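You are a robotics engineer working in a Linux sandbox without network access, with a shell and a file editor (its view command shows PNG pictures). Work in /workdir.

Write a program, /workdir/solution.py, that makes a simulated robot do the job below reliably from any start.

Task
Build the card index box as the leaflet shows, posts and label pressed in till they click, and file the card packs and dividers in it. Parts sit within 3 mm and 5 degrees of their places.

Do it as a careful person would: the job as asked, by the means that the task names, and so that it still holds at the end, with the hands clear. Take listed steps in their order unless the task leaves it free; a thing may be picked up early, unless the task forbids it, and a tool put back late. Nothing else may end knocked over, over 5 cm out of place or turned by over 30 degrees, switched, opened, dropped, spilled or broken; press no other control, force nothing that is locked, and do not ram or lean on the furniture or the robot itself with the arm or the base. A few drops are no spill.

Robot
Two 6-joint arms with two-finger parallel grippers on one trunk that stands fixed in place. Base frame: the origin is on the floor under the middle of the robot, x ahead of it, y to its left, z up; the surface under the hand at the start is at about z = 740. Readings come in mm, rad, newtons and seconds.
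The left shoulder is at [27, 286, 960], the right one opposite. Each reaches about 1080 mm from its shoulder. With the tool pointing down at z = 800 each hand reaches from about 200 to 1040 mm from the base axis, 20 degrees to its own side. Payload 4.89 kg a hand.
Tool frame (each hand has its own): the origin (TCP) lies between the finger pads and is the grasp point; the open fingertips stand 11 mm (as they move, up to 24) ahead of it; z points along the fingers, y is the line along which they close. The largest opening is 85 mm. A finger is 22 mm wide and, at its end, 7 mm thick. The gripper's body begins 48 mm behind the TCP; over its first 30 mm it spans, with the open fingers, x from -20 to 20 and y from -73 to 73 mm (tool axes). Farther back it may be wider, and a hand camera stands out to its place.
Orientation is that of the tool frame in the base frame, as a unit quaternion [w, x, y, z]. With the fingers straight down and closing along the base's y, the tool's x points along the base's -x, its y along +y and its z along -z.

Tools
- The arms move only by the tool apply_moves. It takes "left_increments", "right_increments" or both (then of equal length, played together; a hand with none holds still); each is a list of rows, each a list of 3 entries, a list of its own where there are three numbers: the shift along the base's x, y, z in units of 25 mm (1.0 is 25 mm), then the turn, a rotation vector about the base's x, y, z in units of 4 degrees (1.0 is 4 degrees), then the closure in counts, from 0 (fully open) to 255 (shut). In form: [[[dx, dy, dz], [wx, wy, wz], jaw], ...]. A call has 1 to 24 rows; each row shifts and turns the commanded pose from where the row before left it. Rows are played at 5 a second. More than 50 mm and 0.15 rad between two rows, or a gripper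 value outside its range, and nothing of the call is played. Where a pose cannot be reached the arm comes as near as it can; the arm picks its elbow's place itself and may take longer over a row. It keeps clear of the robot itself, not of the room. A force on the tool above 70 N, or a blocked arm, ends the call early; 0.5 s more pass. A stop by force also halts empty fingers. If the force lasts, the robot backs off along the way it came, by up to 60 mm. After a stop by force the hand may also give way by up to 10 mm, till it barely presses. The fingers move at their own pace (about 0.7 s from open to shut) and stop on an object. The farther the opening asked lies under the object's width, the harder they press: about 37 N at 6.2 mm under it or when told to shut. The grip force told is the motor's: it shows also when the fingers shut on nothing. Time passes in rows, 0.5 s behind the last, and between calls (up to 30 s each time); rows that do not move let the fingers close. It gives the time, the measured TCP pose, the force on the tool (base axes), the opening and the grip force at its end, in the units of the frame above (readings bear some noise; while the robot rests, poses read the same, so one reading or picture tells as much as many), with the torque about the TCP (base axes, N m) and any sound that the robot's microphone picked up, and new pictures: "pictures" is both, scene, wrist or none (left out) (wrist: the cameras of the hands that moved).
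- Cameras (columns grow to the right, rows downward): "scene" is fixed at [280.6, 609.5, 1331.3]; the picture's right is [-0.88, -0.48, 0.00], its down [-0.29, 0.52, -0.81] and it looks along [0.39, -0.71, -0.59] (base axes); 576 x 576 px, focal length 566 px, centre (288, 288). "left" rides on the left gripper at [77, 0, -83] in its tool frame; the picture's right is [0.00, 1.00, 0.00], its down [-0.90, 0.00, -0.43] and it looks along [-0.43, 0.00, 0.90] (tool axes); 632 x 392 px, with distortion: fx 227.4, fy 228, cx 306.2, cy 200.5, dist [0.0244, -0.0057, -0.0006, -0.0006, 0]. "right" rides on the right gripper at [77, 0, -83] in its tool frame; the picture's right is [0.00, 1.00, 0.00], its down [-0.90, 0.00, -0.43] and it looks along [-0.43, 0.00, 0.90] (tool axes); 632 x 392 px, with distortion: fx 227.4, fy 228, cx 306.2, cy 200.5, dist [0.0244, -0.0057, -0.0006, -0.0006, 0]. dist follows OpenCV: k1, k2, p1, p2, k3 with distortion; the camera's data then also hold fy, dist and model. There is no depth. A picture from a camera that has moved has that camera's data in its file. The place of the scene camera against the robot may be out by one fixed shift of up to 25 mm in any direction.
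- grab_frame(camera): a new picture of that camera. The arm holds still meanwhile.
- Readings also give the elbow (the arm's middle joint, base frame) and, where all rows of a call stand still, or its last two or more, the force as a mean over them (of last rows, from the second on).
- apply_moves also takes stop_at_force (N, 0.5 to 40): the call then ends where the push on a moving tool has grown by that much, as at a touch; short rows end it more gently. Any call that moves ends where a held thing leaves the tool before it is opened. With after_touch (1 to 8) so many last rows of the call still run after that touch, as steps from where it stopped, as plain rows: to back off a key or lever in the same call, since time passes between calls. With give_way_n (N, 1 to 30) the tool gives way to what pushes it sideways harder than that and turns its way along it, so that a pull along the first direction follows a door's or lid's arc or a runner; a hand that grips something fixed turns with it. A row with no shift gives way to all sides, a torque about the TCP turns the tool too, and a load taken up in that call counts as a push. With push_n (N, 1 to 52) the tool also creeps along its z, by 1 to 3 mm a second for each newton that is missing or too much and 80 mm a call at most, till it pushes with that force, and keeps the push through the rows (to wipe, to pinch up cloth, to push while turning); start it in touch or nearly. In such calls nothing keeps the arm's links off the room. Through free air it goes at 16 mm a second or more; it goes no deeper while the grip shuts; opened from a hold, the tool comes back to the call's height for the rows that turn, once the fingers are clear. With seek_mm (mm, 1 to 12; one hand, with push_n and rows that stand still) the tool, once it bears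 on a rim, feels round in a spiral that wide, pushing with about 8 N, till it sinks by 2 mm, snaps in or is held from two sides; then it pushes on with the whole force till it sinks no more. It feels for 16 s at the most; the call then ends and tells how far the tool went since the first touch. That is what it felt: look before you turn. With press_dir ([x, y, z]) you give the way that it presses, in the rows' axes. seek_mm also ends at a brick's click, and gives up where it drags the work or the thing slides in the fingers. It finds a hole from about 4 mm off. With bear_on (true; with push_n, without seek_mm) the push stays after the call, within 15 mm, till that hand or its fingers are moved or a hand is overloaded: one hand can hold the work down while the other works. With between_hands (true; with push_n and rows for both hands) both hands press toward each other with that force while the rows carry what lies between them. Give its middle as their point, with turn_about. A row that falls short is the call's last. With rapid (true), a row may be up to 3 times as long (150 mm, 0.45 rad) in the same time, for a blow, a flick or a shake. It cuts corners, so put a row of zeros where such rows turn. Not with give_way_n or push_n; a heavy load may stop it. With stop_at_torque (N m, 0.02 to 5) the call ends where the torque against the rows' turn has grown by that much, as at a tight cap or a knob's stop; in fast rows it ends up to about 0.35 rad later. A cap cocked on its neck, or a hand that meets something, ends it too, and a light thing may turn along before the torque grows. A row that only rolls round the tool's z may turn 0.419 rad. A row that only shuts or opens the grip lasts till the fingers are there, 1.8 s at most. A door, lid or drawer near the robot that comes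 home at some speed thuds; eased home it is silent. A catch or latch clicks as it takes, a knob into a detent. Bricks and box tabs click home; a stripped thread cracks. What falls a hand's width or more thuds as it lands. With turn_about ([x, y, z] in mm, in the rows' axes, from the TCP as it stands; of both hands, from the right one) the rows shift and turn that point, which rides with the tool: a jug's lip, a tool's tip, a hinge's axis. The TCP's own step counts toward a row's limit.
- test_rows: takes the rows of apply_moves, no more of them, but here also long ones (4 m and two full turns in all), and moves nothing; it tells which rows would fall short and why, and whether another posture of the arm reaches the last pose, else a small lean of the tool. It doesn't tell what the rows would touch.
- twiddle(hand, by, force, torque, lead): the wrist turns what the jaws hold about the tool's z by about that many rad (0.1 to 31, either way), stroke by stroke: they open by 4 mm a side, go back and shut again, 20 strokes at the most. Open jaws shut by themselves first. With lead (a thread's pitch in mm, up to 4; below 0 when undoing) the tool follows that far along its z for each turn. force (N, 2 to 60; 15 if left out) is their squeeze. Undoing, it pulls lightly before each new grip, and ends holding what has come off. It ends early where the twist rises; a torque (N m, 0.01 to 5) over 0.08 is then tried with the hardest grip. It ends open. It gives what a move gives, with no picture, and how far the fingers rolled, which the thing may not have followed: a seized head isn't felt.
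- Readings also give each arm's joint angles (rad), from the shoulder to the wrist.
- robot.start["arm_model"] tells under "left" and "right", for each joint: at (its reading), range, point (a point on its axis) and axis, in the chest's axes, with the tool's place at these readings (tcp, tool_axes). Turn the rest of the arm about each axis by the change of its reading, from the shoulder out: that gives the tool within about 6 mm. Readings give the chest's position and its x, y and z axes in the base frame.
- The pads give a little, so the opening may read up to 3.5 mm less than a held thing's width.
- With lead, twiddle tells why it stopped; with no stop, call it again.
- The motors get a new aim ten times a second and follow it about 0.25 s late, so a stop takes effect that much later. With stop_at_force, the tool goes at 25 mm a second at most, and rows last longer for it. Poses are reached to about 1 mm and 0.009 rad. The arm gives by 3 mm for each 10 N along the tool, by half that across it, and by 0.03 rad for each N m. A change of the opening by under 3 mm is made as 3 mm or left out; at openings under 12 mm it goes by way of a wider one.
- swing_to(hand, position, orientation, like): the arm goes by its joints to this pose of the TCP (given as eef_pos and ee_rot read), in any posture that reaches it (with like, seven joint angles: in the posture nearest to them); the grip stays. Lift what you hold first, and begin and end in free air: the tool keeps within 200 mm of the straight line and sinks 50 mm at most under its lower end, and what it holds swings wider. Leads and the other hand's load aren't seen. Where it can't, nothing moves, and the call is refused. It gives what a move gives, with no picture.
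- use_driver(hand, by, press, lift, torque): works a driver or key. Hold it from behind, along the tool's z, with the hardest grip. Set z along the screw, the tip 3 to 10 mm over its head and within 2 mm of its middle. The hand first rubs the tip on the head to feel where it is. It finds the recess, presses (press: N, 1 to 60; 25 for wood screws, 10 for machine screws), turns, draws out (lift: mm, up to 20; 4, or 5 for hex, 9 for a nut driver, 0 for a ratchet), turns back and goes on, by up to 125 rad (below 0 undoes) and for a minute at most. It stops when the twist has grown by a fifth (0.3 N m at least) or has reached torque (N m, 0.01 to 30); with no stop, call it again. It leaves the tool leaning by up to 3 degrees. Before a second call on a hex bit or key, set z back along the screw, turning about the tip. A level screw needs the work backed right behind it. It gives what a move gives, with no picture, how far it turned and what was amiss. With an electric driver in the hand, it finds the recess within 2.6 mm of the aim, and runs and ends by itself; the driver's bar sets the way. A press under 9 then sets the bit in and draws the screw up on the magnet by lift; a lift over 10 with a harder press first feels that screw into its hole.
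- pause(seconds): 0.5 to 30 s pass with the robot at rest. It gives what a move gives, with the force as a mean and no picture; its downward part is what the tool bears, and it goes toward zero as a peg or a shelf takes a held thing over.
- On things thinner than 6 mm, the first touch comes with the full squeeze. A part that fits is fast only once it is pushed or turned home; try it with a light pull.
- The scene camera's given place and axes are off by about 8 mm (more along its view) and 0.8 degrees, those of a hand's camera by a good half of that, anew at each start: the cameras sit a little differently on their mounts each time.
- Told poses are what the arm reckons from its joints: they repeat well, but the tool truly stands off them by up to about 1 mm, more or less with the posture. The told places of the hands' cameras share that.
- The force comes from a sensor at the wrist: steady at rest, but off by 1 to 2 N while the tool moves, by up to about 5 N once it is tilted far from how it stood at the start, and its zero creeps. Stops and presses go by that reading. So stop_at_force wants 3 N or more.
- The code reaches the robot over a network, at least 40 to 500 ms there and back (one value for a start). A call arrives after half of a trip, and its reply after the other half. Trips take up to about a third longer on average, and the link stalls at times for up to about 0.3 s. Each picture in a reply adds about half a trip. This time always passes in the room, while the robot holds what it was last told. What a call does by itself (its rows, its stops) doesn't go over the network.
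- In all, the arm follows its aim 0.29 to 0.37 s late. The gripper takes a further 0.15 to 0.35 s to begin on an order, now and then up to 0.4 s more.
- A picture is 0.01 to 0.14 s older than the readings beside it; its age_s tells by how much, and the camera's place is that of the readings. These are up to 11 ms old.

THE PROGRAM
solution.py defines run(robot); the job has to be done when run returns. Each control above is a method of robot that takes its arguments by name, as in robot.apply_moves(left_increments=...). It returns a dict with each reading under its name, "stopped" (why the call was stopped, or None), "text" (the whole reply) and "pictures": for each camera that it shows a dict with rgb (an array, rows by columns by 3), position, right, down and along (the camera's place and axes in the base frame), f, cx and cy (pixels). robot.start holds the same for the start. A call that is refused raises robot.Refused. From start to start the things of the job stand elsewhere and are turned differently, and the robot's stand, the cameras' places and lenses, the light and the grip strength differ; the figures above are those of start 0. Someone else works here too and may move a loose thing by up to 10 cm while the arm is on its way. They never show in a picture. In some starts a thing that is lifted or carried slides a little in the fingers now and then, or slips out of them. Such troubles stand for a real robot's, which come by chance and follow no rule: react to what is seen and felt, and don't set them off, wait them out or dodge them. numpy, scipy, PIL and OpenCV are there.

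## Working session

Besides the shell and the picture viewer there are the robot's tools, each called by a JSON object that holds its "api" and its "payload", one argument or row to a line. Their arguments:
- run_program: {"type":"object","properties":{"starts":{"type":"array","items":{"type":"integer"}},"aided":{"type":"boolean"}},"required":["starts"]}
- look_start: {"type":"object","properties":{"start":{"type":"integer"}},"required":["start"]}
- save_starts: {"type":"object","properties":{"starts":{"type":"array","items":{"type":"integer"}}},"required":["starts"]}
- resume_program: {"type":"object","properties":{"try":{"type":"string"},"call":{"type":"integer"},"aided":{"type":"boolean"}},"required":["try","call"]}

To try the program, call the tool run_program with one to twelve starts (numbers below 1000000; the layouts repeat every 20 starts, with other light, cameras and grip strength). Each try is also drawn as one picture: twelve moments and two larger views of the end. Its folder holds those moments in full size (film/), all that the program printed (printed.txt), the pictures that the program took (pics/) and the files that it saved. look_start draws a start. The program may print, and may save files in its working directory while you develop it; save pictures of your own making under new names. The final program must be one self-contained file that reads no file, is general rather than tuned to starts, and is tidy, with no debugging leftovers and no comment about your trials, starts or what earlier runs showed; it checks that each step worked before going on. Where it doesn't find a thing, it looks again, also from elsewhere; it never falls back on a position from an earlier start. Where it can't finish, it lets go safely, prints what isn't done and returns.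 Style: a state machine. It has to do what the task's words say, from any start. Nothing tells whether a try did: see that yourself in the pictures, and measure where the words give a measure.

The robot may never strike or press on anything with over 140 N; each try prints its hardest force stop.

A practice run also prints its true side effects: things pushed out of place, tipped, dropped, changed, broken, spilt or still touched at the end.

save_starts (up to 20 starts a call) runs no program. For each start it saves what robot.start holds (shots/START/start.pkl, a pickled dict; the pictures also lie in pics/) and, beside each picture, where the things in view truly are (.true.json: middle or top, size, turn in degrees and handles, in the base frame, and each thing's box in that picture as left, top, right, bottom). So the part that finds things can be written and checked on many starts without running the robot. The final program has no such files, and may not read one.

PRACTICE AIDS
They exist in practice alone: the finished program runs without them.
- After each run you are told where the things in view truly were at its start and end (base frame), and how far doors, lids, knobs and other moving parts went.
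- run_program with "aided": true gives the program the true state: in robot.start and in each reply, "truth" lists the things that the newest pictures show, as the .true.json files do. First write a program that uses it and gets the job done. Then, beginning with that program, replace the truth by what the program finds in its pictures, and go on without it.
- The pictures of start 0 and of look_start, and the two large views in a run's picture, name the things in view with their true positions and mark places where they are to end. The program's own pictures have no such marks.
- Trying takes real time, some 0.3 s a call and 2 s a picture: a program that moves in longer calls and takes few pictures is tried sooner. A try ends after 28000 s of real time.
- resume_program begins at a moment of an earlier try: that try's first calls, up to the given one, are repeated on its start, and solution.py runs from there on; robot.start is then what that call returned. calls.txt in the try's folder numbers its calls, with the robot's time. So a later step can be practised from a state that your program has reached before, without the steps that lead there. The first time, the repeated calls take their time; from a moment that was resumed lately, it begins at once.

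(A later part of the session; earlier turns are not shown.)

{"api": "run_program", "payload": {
  "starts": [0,1,2,3,4,6,10,13,16,17,19,12],
  "aided": true
}}

```text
start 0: the program ran to its end; ended at 60 s after 20 calls; force stops 0; side effects: none; picture: runs/007_start0/film.png
truly, at the start (base frame, mm): index box base middle [601.0, 23.0, 748.0], turned -134.0 degrees; long box panel middle [530.0, 255.0, 775.0], turned -90.0 degrees; short box panel middle [572.0, 255.0, 775.0], turned -90.0 degrees; long box panel middle [614.0, 255.0, 775.0], turned -90.0 degrees; short box panel middle [656.0, 255.0, 775.0], turned -90.0 degrees; red divider middle [695.0, 255.0, 795.0], turned -90.0 degrees; blue divider middle [737.0, 255.0, 795.0], turned -90.0 degrees; green divider middle [779.0, 255.0, 795.0], turned -90.0 degrees; pink card pack middle [769.0, -215.0, 784.0], turned -90.0 degrees; blue card pack middle [713.0, -215.0, 784.0], turned -90.0 degrees; green card pack middle [657.0, -215.0, 784.0], turned -90.0 degrees; grooved corner post middle [595.0, -149.0, 780.0], turned -90.0 degrees; grooved corner post middle [595.0, -193.0, 780.0], turned -90.0 degrees; grooved corner post middle [595.0, -237.0, 780.0], turned -90.0 degrees; grooved corner post middle [595.0, -281.0, 780.0], turned -90.0 degrees; brass label holder middle [537.0, -215.0, 763.0], turned -90.0 degrees
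truly, at the end (base frame, mm): index box base middle [601.0, 23.0, 748.0], turned -134.0 degrees; long box panel middle [530.0, 255.0, 775.0], turned -90.0 degrees; short box panel middle [572.0, 255.0, 775.0], turned -90.0 degrees; long box panel middle [614.0, 255.0, 775.0], turned -90.0 degrees; short box panel middle [656.0, 255.0, 775.0], turned -90.0 degrees; red divider middle [695.0, 255.0, 795.0], turned -90.0 degrees; blue divider middle [737.0, 255.0, 795.0], turned -90.0 degrees; green divider middle [779.0, 255.0, 795.0], turned -90.0 degrees; pink card pack middle [769.0, -215.0, 784.0], turned -90.0 degrees; blue card pack middle [713.0, -215.0, 784.0], turned -90.0 degrees; green card pack middle [657.0, -215.0, 784.0], turned -90.0 degrees; grooved corner post middle [595.0, -149.0, 780.0], turned -90.0 degrees; grooved corner post middle [595.0, -193.0, 780.0], turned -90.0 degrees; grooved corner post middle [595.0, -237.0, 780.0], turned -90.0 degrees; grooved corner post middle [595.0, -281.0, 780.0], turned -90.0 degrees; brass label holder middle [537.0, -215.0, 763.0], turned -90.0 degrees

start 1: the program ran to its end; ended at 58 s after 20 calls; force stops 0; side effects: none; picture: runs/007_start1/film.png
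truly, at the start (base frame, mm): index box base middle [643.0, -7.0, 748.0], turned 93.0 degrees; long box panel middle [530.0, 255.0, 775.0], turned -90.0 degrees; short box panel middle [572.0, 255.0, 775.0], turned -90.0 degrees; long box panel middle [614.0, 255.0, 775.0], turned -90.0 degrees; short box panel middle [656.0, 255.0, 775.0], turned -90.0 degrees; red divider middle [695.0, 255.0, 795.0], turned -90.0 degrees; blue divider middle [737.0, 255.0, 795.0], turned -90.0 degrees; green divider middle [779.0, 255.0, 795.0], turned -90.0 degrees; pink card pack middle [769.0, -215.0, 784.0], turned -90.0 degrees; blue card pack middle [713.0, -215.0, 784.0], turned -90.0 degrees; green card pack middle [657.0, -215.0, 784.0], turned -90.0 degrees; grooved corner post middle [595.0, -149.0, 780.0], turned -90.0 degrees; grooved corner post middle [595.0, -193.0, 780.0], turned -90.0 degrees; grooved corner post middle [595.0, -237.0, 780.0], turned -90.0 degrees; grooved corner post middle [595.0, -281.0, 780.0], turned -90.0 degrees; brass label holder middle [537.0, -215.0, 763.0], turned -90.0 degrees
truly, at the end (base frame, mm): index box base middle [643.0, -7.0, 748.0], turned 93.0 degrees; long box panel middle [530.0, 255.0, 775.0], turned -90.0 degrees; short box panel middle [572.0, 255.0, 775.0], turned -90.0 degrees; long box panel middle [614.0, 255.0, 775.0], turned -90.0 degrees; short box panel middle [656.0, 255.0, 775.0], turned -90.0 degrees; red divider middle [695.0, 255.0, 795.0], turned -90.0 degrees; blue divider middle [737.0, 255.0, 795.0], turned -90.0 degrees; green divider middle [779.0, 255.0, 795.0], turned -90.0 degrees; pink card pack middle [769.0, -215.0, 784.0], turned -90.0 degrees; blue card pack middle [713.0, -215.0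, 784.0], turned -90.0 degrees; green card pack middle [657.0, -215.0, 784.0], turned -90.0 degrees; grooved corner post middle [595.0, -149.0, 780.0], turned -90.0 degrees; grooved corner post middle [595.0, -193.0, 780.0], turned -90.0 degrees; grooved corner post middle [595.0, -237.0, 780.0], turned -90.0 degrees; grooved corner post middle [595.0, -281.0, 780.0], turned -90.0 degrees; brass label holder middle [537.0, -215.0, 763.0], turned -90.0 degrees

start 2: the program ran to its end; ended at 56 s after 20 calls; force stops 0; side effects: none; picture: runs/007_start2/film.png
truly, at the start (base frame, mm): index box base middle [621.0, -85.0, 748.0], turned 64.0 degrees; long box panel middle [480.0, 155.0, 775.0], turned -90.0 degrees; short box panel middle [522.0, 155.0, 775.0], turned -90.0 degrees; long box panel middle [564.0, 155.0, 775.0], turned -90.0 degrees; short box panel middle [606.0, 155.0, 775.0], turned -90.0 degrees; red divider middle [645.0, 155.0, 795.0], turned -90.0 degrees; blue divider middle [687.0, 155.0, 795.0], turned -90.0 degrees; green divider middle [729.0, 155.0, 795.0], turned -90.0 degrees; pink card pack middle [719.0, -315.0, 784.0], turned -90.0 degrees; blue card pack middle [663.0, -315.0, 784.0], turned -90.0 degrees; green card pack middle [607.0, -315.0, 784.0], turned -90.0 degrees; grooved corner post middle [545.0, -249.0, 780.0], turned -90.0 degrees; grooved corner post middle [545.0, -293.0, 780.0], turned -90.0 degrees; grooved corner post middle [545.0, -337.0, 780.0], turned -90.0 degrees; grooved corner post middle [545.0, -381.0, 780.0], turned -90.0 degrees; brass label holder middle [487.0, -315.0, 763.0], turned -90.0 degrees
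truly, at the end (base frame, mm): index box base middle [621.0, -85.0, 748.0], turned 64.0 degrees; long box panel middle [480.0, 155.0, 775.0], turned -90.0 degrees; short box panel middle [522.0, 155.0, 775.0], turned -90.0 degrees; long box panel middle [564.0, 155.0, 775.0], turned -90.0 degrees; short box panel middle [606.0, 155.0, 775.0], turned -90.0 degrees; red divider middle [645.0, 155.0, 795.0], turned -90.0 degrees; blue divider middle [687.0, 155.0, 795.0], turned -90.0 degrees; green divider middle [729.0, 155.0, 795.0], turned -90.0 degrees; pink card pack middle [719.0, -315.0, 784.0], turned -90.0 degrees; blue card pack middle [663.0, -315.0, 784.0], turned -90.0 degrees; green card pack middle [607.0, -315.0, 784.0], turned -90.0 degrees; grooved corner post middle [545.0, -249.0, 780.0], turned -90.0 degrees; grooved corner post middle [545.0, -293.0, 780.0], turned -90.0 degrees; grooved corner post middle [545.0, -337.0, 780.0], turned -90.0 degrees; grooved corner post middle [545.0, -381.0, 780.0], turned -90.0 degrees; brass label holder middle [487.0, -315.0, 763.0], turned -90.0 degrees

start 3: the program ran to its end; ended at 58 s after 20 calls; force stops 0; side effects: none; picture: runs/007_start3/film.png
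truly, at the start (base frame, mm): index box base middle [655.0, 27.0, 748.0], turned -140.0 degrees; long box panel middle [530.0, 255.0, 775.0], turned -90.0 degrees; short box panel middle [572.0, 255.0, 775.0], turned -90.0 degrees; long box panel middle [614.0, 255.0, 775.0], turned -90.0 degrees; short box panel middle [656.0, 255.0, 775.0], turned -90.0 degrees; red divider middle [695.0, 255.0, 795.0], turned -90.0 degrees; blue divider middle [737.0, 255.0, 795.0], turned -90.0 degrees; green divider middle [779.0, 255.0, 795.0], turned -90.0 degrees; pink card pack middle [769.0, -215.0, 784.0], turned -90.0 degrees; blue card pack middle [776.0, -312.0, 778.0], turned -180.0 degrees; green card pack middle [657.0, -215.0, 784.0], turned -90.0 degrees; grooved corner post middle [595.0, -149.0, 780.0], turned -90.0 degrees; grooved corner post middle [595.0, -193.0, 780.0], turned -90.0 degrees; grooved corner post middle [595.0, -237.0, 780.0], turned -90.0 degrees; grooved corner post middle [595.0, -281.0, 780.0], turned -90.0 degrees; brass label holder middle [537.0, -215.0, 763.0], turned -90.0 degrees
truly, at the end (base frame, mm): index box base middle [655.0, 27.0, 748.0], turned -140.0 degrees; long box panel middle [530.0, 255.0, 775.0], turned -90.0 degrees; short box panel middle [572.0, 255.0, 775.0], turned -90.0 degrees; long box panel middle [614.0, 255.0, 775.0], turned -90.0 degrees; short box panel middle [656.0, 255.0, 775.0], turned -90.0 degrees; red divider middle [695.0, 255.0, 795.0], turned -90.0 degrees; blue divider middle [737.0, 255.0, 795.0], turned -90.0 degrees; green divider middle [779.0, 255.0, 795.0], turned -90.0 degrees; pink card pack middle [769.0, -215.0, 784.0], turned -90.0 degrees; blue card pack middle [776.0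, -312.0, 778.0], turned -180.0 degrees; green card pack middle [657.0, -215.0, 784.0], turned -90.0 degrees; grooved corner post middle [595.0, -149.0, 780.0], turned -90.0 degrees; grooved corner post middle [595.0, -193.0, 780.0], turned -90.0 degrees; grooved corner post middle [595.0, -237.0, 780.0], turned -90.0 degrees; grooved corner post middle [595.0, -281.0, 780.0], turned -90.0 degrees; brass label holder middle [537.0, -215.0, 763.0], turned -90.0 degrees

start 4: the program ran to its end; ended at 52 s after 20 calls; force stops 0; side effects: none; picture: runs/007_start4/film.png
truly, at the start (base frame, mm): index box base middle [561.0, -41.0, 748.0], turned 29.0 degrees; long box panel middle [481.0, 209.0, 775.0], turned -91.0 degrees; short box panel middle [523.0, 209.0, 775.0], turned -91.0 degrees; long box panel middle [565.0, 208.0, 775.0], turned -91.0 degrees; short box panel middle [607.0, 208.0, 775.0], turned -91.0 degrees; red divider middle [645.0, 207.0, 795.0], turned -91.0 degrees; blue divider middle [688.0, 207.0, 795.0], turned -91.0 degrees; green divider middle [730.0, 206.0, 795.0], turned -91.0 degrees; pink card pack middle [719.0, -265.0, 784.0], turned -90.0 degrees; blue card pack middle [663.0, -265.0, 784.0], turned -90.0 degrees; green card pack middle [607.0, -265.0, 784.0], turned -90.0 degrees; grooved corner post middle [545.0, -199.0, 780.0], turned -90.0 degrees; grooved corner post middle [545.0, -243.0, 780.0], turned -90.0 degrees; grooved corner post middle [545.0, -287.0, 780.0], turned -90.0 degrees; grooved corner post middle [545.0, -331.0, 780.0], turned -90.0 degrees; brass label holder middle [487.0, -265.0, 763.0], turned -90.0 degrees
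truly, at the end (base frame, mm): index box base middle [561.0, -41.0, 748.0], turned 29.0 degrees; long box panel middle [481.0, 209.0, 775.0], turned -91.0 degrees; blue divider middle [688.0, 207.0, 795.0], turned -91.0 degrees; green divider middle [730.0, 206.0, 795.0], turned -91.0 degrees; pink card pack middle [719.0, -265.0, 784.0], turned -90.0 degrees; blue card pack middle [663.0, -265.0, 784.0], turned -90.0 degrees; green card pack middle [607.0, -265.0, 784.0], turned -90.0 degrees; grooved corner post middle [545.0, -199.0, 780.0], turned -90.0 degrees; grooved corner post middle [545.0, -243.0, 780.0], turned -90.0 degrees; grooved corner post middle [545.0, -287.0, 780.0], turned -90.0 degrees; grooved corner post middle [545.0, -331.0, 780.0], turned -90.0 degrees; brass label holder middle [487.0, -265.0, 763.0], turned -90.0 degrees; card rack middle [605.0, -265.0, 747.0], turned -90.0 degrees; index box leaflet middle [875.0, -30.0, 873.0], turned -90.0 degrees; panel rack middle [605.0, 208.0, 749.0], turned -91.0 degrees; teal t-shirt middle [684.0, -630.0, 770.0], its own corners (two of the hem, then the upper outer ends) [[606.0, -609.0, 742.0], [672.0, -659.0, 745.0], [671.0, -716.0, 741.0], [628.0, -541.0, 741.0]], the middle of its top edge [782.0, -655.0, 749.0], 18% lying open

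start 6: the program ran to its end; ended at 59 s after 20 calls; force stops 0; side effects: none; picture: runs/007_start6/film.png
truly, at the start (base frame, mm): index box base middle [614.0, 23.0, 748.0], turned -155.0 degrees; short box panel middle [522.0, 255.0, 775.0], turned -90.0 degrees; long box panel middle [564.0, 255.0, 775.0], turned -90.0 degrees; short box panel middle [606.0, 255.0, 775.0], turned -90.0 degrees; red divider middle [645.0, 255.0, 795.0], turned -90.0 degrees; blue divider middle [687.0, 255.0, 795.0], turned -90.0 degrees; green divider middle [729.0, 255.0, 795.0], turned -90.0 degrees; pink card pack middle [716.0, -190.0, 784.0], turned -78.0 degrees; blue card pack middle [662.0, -202.0, 784.0], turned -78.0 degrees; green card pack middle [680.0, -320.0, 778.0], turned -3.0 degrees; grooved corner post middle [532.0, -162.0, 780.0], turned -78.0 degrees; grooved corner post middle [542.0, -205.0, 780.0], turned -78.0 degrees; grooved corner post middle [551.0, -248.0, 780.0], turned -78.0 degrees; grooved corner post middle [560.0, -291.0, 780.0], turned -78.0 degrees; brass label holder middle [489.0, -238.0, 763.0], turned -78.0 degrees; panel rack middle [605.0, 255.0, 749.0], turned -90.0 degrees
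truly, at the end (base frame, mm): index box base middle [614.0, 23.0, 748.0], turned -155.0 degrees; long box panel middle [480.0, 255.0, 775.0], turned -90.0 degrees; short box panel middle [522.0, 255.0, 775.0], turned -90.0 degrees; long box panel middle [564.0, 255.0, 775.0], turned -90.0 degrees; short box panel middle [606.0, 255.0, 775.0], turned -90.0 degrees; red divider middle [645.0, 255.0, 795.0], turned -90.0 degrees; blue divider middle [687.0, 255.0, 795.0], turned -90.0 degrees; green divider middle [729.0, 255.0, 795.0], turned -90.0 degrees; pink card pack middle [716.0, -190.0, 784.0], turned -78.0 degrees; blue card pack middle [662.0, -202.0, 784.0], turned -78.0 degrees; green card pack middle [680.0, -320.0, 778.0], turned -3.0 degrees; grooved corner post middle [532.0, -162.0, 780.0], turned -78.0 degrees; grooved corner post middle [542.0, -205.0, 780.0], turned -78.0 degrees; grooved corner post middle [551.0, -248.0, 780.0], turned -78.0 degrees; grooved corner post middle [560.0, -291.0, 780.0], turned -78.0 degrees; brass label holder middle [489.0, -238.0, 763.0], turned -78.0 degrees

start 10: the program ran to its end; ended at 53 s after 20 calls; force stops 0; side effects: none; picture: runs/007_start10/film.png
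truly, at the start (base frame, mm): index box base middle [681.0, -61.0, 748.0], turned -94.0 degrees; long box panel middle [580.0, 205.0, 775.0], turned -90.0 degrees; short box panel middle [622.0, 205.0, 775.0], turned -90.0 degrees; long box panel middle [664.0, 205.0, 775.0], turned -90.0 degrees; short box panel middle [706.0, 205.0, 775.0], turned -90.0 degrees; red divider middle [745.0, 205.0, 795.0], turned -90.0 degrees; blue divider middle [787.0, 205.0, 795.0], turned -90.0 degrees; green divider middle [829.0, 205.0, 795.0], turned -90.0 degrees; pink card pack middle [819.0, -265.0, 784.0], turned -90.0 degrees; blue card pack middle [763.0, -265.0, 784.0], turned -90.0 degrees; green card pack middle [707.0, -265.0, 784.0], turned -90.0 degrees; grooved corner post middle [645.0, -199.0, 780.0], turned -90.0 degrees; grooved corner post middle [645.0, -243.0, 780.0], turned -90.0 degrees; grooved corner post middle [645.0, -287.0, 780.0], turned -90.0 degrees; grooved corner post middle [645.0, -331.0, 780.0], turned -90.0 degrees; brass label holder middle [587.0, -265.0, 763.0], turned -90.0 degrees
truly, at the end (base frame, mm): index box base middle [681.0, -61.0, 748.0], turned -94.0 degrees; long box panel middle [580.0, 205.0, 775.0], turned -90.0 degrees; short box panel middle [622.0, 205.0, 775.0], turned -90.0 degrees; long box panel middle [664.0, 205.0, 775.0], turned -90.0 degrees; short box panel middle [706.0, 205.0, 775.0], turned -90.0 degrees; red divider middle [745.0, 205.0, 795.0], turned -90.0 degrees; blue divider middle [787.0, 205.0, 795.0], turned -90.0 degrees; green divider middle [829.0, 205.0, 795.0], turned -90.0 degrees; pink card pack middle [819.0, -265.0, 784.0], turned -90.0 degrees; blue card pack middle [763.0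, -265.0, 784.0], turned -90.0 degrees; green card pack middle [707.0, -265.0, 784.0], turned -90.0 degrees; grooved corner post middle [645.0, -199.0, 780.0], turned -90.0 degrees; grooved corner post middle [645.0, -243.0, 780.0], turned -90.0 degrees; grooved corner post middle [645.0, -287.0, 780.0], turned -90.0 degrees; grooved corner post middle [645.0, -331.0, 780.0], turned -90.0 degrees; brass label holder middle [587.0, -265.0, 763.0], turned -90.0 degrees

start 13: the program ran to its end; ended at 60 s after 20 calls; force stops 0; side effects: none; picture: runs/007_start13/film.png
truly, at the start (base frame, mm): index box base middle [577.0, -60.0, 748.0], turned -84.0 degrees; long box panel middle [480.0, 205.0, 775.0], turned -90.0 degrees; short box panel middle [522.0, 205.0, 775.0], turned -90.0 degrees; long box panel middle [564.0, 205.0, 775.0], turned -90.0 degrees; short box panel middle [606.0, 205.0, 775.0], turned -90.0 degrees; red divider middle [645.0, 205.0, 795.0], turned -90.0 degrees; blue divider middle [687.0, 205.0, 795.0], turned -90.0 degrees; green divider middle [729.0, 205.0, 795.0], turned -90.0 degrees; pink card pack middle [770.0, -334.0, 778.0], turned -84.0 degrees; blue card pack middle [663.0, -265.0, 784.0], turned -90.0 degrees; green card pack middle [607.0, -265.0, 784.0], turned -90.0 degrees; grooved corner post middle [545.0, -199.0, 780.0], turned -90.0 degrees; grooved corner post middle [545.0, -243.0, 780.0], turned -90.0 degrees; grooved corner post middle [545.0, -287.0, 780.0], turned -90.0 degrees; grooved corner post middle [545.0, -331.0, 780.0], turned -90.0 degrees; brass label holder middle [487.0, -265.0, 763.0], turned -90.0 degrees
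truly, at the end (base frame, mm): index box base middle [577.0, -60.0, 748.0], turned -84.0 degrees; blue divider middle [687.0, 205.0, 795.0], turned -90.0 degrees; green divider middle [729.0, 205.0, 795.0], turned -90.0 degrees; pink card pack middle [770.0, -334.0, 778.0], turned -84.0 degrees; blue card pack middle [663.0, -265.0, 784.0], turned -90.0 degrees; green card pack middle [607.0, -265.0, 784.0], turned -90.0 degrees; grooved corner post middle [545.0, -199.0, 780.0], turned -90.0 degrees; grooved corner post middle [545.0, -243.0, 780.0], turned -90.0 degrees; grooved corner post middle [545.0, -287.0, 780.0], turned -90.0 degrees; grooved corner post middle [545.0, -331.0, 780.0], turned -90.0 degrees; brass label holder middle [487.0, -265.0, 763.0], turned -90.0 degrees; card rack middle [605.0, -265.0, 747.0], turned -90.0 degrees; index box leaflet middle [872.0, -31.0, 873.0], turned -89.0 degrees; panel rack middle [605.0, 205.0, 749.0], turned -90.0 degrees; teal t-shirt middle [684.0, -630.0, 770.0], its own corners (two of the hem, then the upper outer ends) [[606.0, -609.0, 742.0], [672.0, -659.0, 745.0], [671.0, -716.0, 741.0], [628.0, -541.0, 741.0]], the middle of its top edge [782.0, -655.0, 749.0], 18% lying open

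start 16: the program ran to its end; ended at 54 s after 20 calls; force stops 0; side effects: none; picture: runs/007_start16/film.png
truly, at the start (base frame, mm): index box base middle [665.0, 19.0, 748.0], turned -88.0 degrees; long box panel middle [530.0, 255.0, 775.0], turned -90.0 degrees; short box panel middle [572.0, 255.0, 775.0], turned -90.0 degrees; long box panel middle [614.0, 255.0, 775.0], turned -90.0 degrees; short box panel middle [656.0, 255.0, 775.0], turned -90.0 degrees; red divider middle [695.0, 255.0, 795.0], turned -90.0 degrees; blue divider middle [737.0, 255.0, 795.0], turned -90.0 degrees; green divider middle [779.0, 255.0, 795.0], turned -90.0 degrees; pink card pack middle [769.0, -215.0, 784.0], turned -90.0 degrees; blue card pack middle [675.0, -320.0, 778.0], turned -178.0 degrees; green card pack middle [657.0, -215.0, 784.0], turned -90.0 degrees; grooved corner post middle [595.0, -149.0, 780.0], turned -90.0 degrees; grooved corner post middle [595.0, -193.0, 780.0], turned -90.0 degrees; grooved corner post middle [595.0, -237.0, 780.0], turned -90.0 degrees; grooved corner post middle [595.0, -281.0, 780.0], turned -90.0 degrees; brass label holder middle [537.0, -215.0, 763.0], turned -90.0 degrees
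truly, at the end (base frame, mm): index box base middle [665.0, 19.0, 748.0], turned -88.0 degrees; long box panel middle [530.0, 255.0, 775.0], turned -90.0 degrees; short box panel middle [572.0, 255.0, 775.0], turned -90.0 degrees; long box panel middle [614.0, 255.0, 775.0], turned -90.0 degrees; short box panel middle [656.0, 255.0, 775.0], turned -90.0 degrees; red divider middle [695.0, 255.0, 795.0], turned -90.0 degrees; blue divider middle [737.0, 255.0, 795.0], turned -90.0 degrees; green divider middle [779.0, 255.0, 795.0], turned -90.0 degrees; pink card pack middle [769.0, -215.0, 784.0], turned -90.0 degrees; blue card pack middle [675.0, -320.0, 778.0], turned -178.0 degrees; green card pack middle [657.0, -215.0, 784.0], turned -90.0 degrees; grooved corner post middle [595.0, -149.0, 780.0], turned -90.0 degrees; grooved corner post middle [595.0, -193.0, 780.0], turned -90.0 degrees; grooved corner post middle [595.0, -237.0, 780.0], turned -90.0 degrees; grooved corner post middle [595.0, -281.0, 780.0], turned -90.0 degrees; brass label holder middle [537.0, -215.0, 763.0], turned -90.0 degrees

start 17: the program ran to its end; ended at 57 s after 20 calls; force stops 0; side effects: none; picture: runs/007_start17/film.png
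truly, at the start (base frame, mm): index box base middle [556.0, -52.0, 748.0], turned -8.0 degrees; long box panel middle [480.0, 205.0, 775.0], turned -90.0 degrees; short box panel middle [522.0, 205.0, 775.0], turned -90.0 degrees; long box panel middle [564.0, 205.0, 775.0], turned -90.0 degrees; short box panel middle [606.0, 205.0, 775.0], turned -90.0 degrees; red divider middle [645.0, 205.0, 795.0], turned -90.0 degrees; blue divider middle [687.0, 205.0, 795.0], turned -90.0 degrees; green divider middle [729.0, 205.0, 795.0], turned -90.0 degrees; pink card pack middle [719.0, -265.0, 784.0], turned -90.0 degrees; blue card pack middle [663.0, -265.0, 784.0], turned -90.0 degrees; green card pack middle [640.0, -371.0, 778.0], turned 175.0 degrees; grooved corner post middle [545.0, -199.0, 780.0], turned -90.0 degrees; grooved corner post middle [545.0, -243.0, 780.0], turned -90.0 degrees; grooved corner post middle [545.0, -287.0, 780.0], turned -90.0 degrees; grooved corner post middle [545.0, -331.0, 780.0], turned -90.0 degrees; brass label holder middle [487.0, -265.0, 763.0], turned -90.0 degrees
truly, at the end (base frame, mm): index box base middle [556.0, -52.0, 748.0], turned -8.0 degrees; long box panel middle [480.0, 205.0, 775.0], turned -90.0 degrees; short box panel middle [522.0, 205.0, 775.0], turned -90.0 degrees; red divider middle [645.0, 205.0, 795.0], turned -90.0 degrees; blue divider middle [687.0, 205.0, 795.0], turned -90.0 degrees; green divider middle [729.0, 205.0, 795.0], turned -90.0 degrees; pink card pack middle [719.0, -265.0, 784.0], turned -90.0 degrees; blue card pack middle [663.0, -265.0, 784.0], turned -90.0 degrees; green card pack middle [640.0, -371.0, 778.0], turned 175.0 degrees; grooved corner post middle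 [545.0, -199.0, 780.0], turned -90.0 degrees; grooved corner post middle [545.0, -243.0, 780.0], turned -90.0 degrees; grooved corner post middle [545.0, -287.0, 780.0], turned -90.0 degrees; grooved corner post middle [545.0, -331.0, 780.0], turned -90.0 degrees; brass label holder middle [487.0, -265.0, 763.0], turned -90.0 degrees; card rack middle [605.0, -265.0, 747.0], turned -90.0 degrees; index box leaflet middle [873.0, -25.0, 873.0], turned -89.0 degrees

start 19: the program ran to its end; ended at 60 s after 20 calls; force stops 0; side effects: none; picture: runs/007_start19/film.png
truly, at the start (base frame, mm): index box base middle [732.0, -54.0, 748.0], turned -166.0 degrees; long box panel middle [630.0, 205.0, 775.0], turned -90.0 degrees; short box panel middle [672.0, 205.0, 775.0], turned -90.0 degrees; long box panel middle [714.0, 205.0, 775.0], turned -90.0 degrees; short box panel middle [756.0, 205.0, 775.0], turned -90.0 degrees; red divider middle [795.0, 205.0, 795.0], turned -90.0 degrees; blue divider middle [837.0, 205.0, 795.0], turned -90.0 degrees; green divider middle [879.0, 205.0, 795.0], turned -90.0 degrees; pink card pack middle [869.0, -265.0, 784.0], turned -90.0 degrees; blue card pack middle [813.0, -265.0, 784.0], turned -90.0 degrees; green card pack middle [757.0, -265.0, 784.0], turned -90.0 degrees; grooved corner post middle [695.0, -199.0, 780.0], turned -90.0 degrees; grooved corner post middle [695.0, -243.0, 780.0], turned -90.0 degrees; grooved corner post middle [695.0, -287.0, 780.0], turned -90.0 degrees; grooved corner post middle [695.0, -331.0, 780.0], turned -90.0 degrees; brass label holder middle [637.0, -265.0, 763.0], turned -90.0 degrees
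truly, at the end (base frame, mm): index box base middle [732.0, -54.0, 748.0], turned -166.0 degrees; long box panel middle [630.0, 205.0, 775.0], turned -90.0 degrees; short box panel middle [672.0, 205.0, 775.0], turned -90.0 degrees; long box panel middle [714.0, 205.0, 775.0], turned -90.0 degrees; short box panel middle [756.0, 205.0, 775.0], turned -90.0 degrees; red divider middle [795.0, 205.0, 795.0], turned -90.0 degrees; blue divider middle [837.0, 205.0, 795.0], turned -90.0 degrees; green divider middle [879.0, 205.0, 795.0], turned -90.0 degrees; pink card pack middle [869.0, -265.0, 784.0], turned -90.0 degrees; blue card pack middle [813.0, -265.0, 784.0], turned -90.0 degrees; green card pack middle [757.0, -265.0, 784.0], turned -90.0 degrees; grooved corner post middle [695.0, -199.0, 780.0], turned -90.0 degrees; grooved corner post middle [695.0, -243.0, 780.0], turned -90.0 degrees; grooved corner post middle [695.0, -287.0, 780.0], turned -90.0 degrees; grooved corner post middle [695.0, -331.0, 780.0], turned -90.0 degrees; brass label holder middle [637.0, -265.0, 763.0], turned -90.0 degrees

start 12: the program ran to its end; ended at 56 s after 20 calls; force stops 0; side effects: none; picture: runs/007_start12/film.png
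truly, at the start (base frame, mm): index box base middle [644.0, 3.0, 748.0], turned 20.0 degrees; long box panel middle [530.0, 255.0, 775.0], turned -90.0 degrees; short box panel middle [572.0, 255.0, 775.0], turned -90.0 degrees; long box panel middle [614.0, 255.0, 775.0], turned -90.0 degrees; short box panel middle [656.0, 255.0, 775.0], turned -90.0 degrees; red divider middle [695.0, 255.0, 795.0], turned -90.0 degrees; blue divider middle [737.0, 255.0, 795.0], turned -90.0 degrees; green divider middle [779.0, 255.0, 795.0], turned -90.0 degrees; pink card pack middle [770.0, -240.0, 784.0], turned -95.0 degrees; blue card pack middle [714.0, -235.0, 784.0], turned -95.0 degrees; green card pack middle [659.0, -230.0, 784.0], turned -95.0 degrees; grooved corner post middle [603.0, -159.0, 780.0], turned -95.0 degrees; grooved corner post middle [599.0, -203.0, 780.0], turned -95.0 degrees; grooved corner post middle [595.0, -247.0, 780.0], turned -95.0 degrees; grooved corner post middle [591.0, -291.0, 780.0], turned -95.0 degrees; brass label holder middle [539.0, -220.0, 763.0], turned -95.0 degrees
truly, at the end (base frame, mm): index box base middle [644.0, 3.0, 748.0], turned 20.0 degrees; long box panel middle [530.0, 255.0, 775.0], turned -90.0 degrees; short box panel middle [572.0, 255.0, 775.0], turned -90.0 degrees; long box panel middle [614.0, 255.0, 775.0], turned -90.0 degrees; short box panel middle [656.0, 255.0, 775.0], turned -90.0 degrees; red divider middle [695.0, 255.0, 795.0], turned -90.0 degrees; blue divider middle [737.0, 255.0, 795.0], turned -90.0 degrees; green divider middle [779.0, 255.0, 795.0], turned -90.0 degrees; pink card pack middle [770.0, -240.0, 784.0], turned -95.0 degrees; blue card pack middle [714.0, -235.0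, 784.0], turned -95.0 degrees; green card pack middle [659.0, -230.0, 784.0], turned -95.0 degrees; grooved corner post middle [603.0, -159.0, 780.0], turned -95.0 degrees; grooved corner post middle [599.0, -203.0, 780.0], turned -95.0 degrees; grooved corner post middle [595.0, -247.0, 780.0], turned -95.0 degrees; grooved corner post middle [591.0, -291.0, 780.0], turned -95.0 degrees; brass label holder middle [539.0, -220.0, 763.0], turned -95.0 degrees
```

```bash
ls /workdir/runs; df -h /workdir | tail -1
```

```text
002_start1
003_start9
004_start9
005_start9
006_start0
007_start0
007_start1
007_start10
007_start12
007_start13
007_start16
007_start17
007_start19
007_start2
007_start3
007_start4
007_start6
/dev/vda        252G  1.8G   80G   3% /
```

```bash
cd /workdir; python3 -c "
import pickle,cv2,numpy as np
ims=[]
for s in [0,1,2,3,6,10,16,17,19]:
    L=pickle.load(open(f'runs/007_start{s}/log.pkl','rb'))
    ims+=[l[2]['pictures'][l[1]]['rgb'][::-1,::-1] for l in L[:2]]
ims=[cv2.resize(i,None,fx=.75,fy=.75,interpolation=cv2.INTER_AREA) for i in ims]
ims+=[cv2.resize(l[2]['pictures'][l[1]]['rgb'][::-1,::-1],None,fx=.75,fy=.75,interpolation=cv2.INTER_AREA) for l in L[2:8]]
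cv2.imwrite('pics/a.png',np.vstack([np.hstack(ims[i:i+4]) for i in range(0,24,4)])[:,:,::-1])
print([t for t in pickle.load(open('runs/007_start4/log.pkl','rb'))[0][2]['truth'] if 'leaf' in t['name']])
"
```

```text
[]
```

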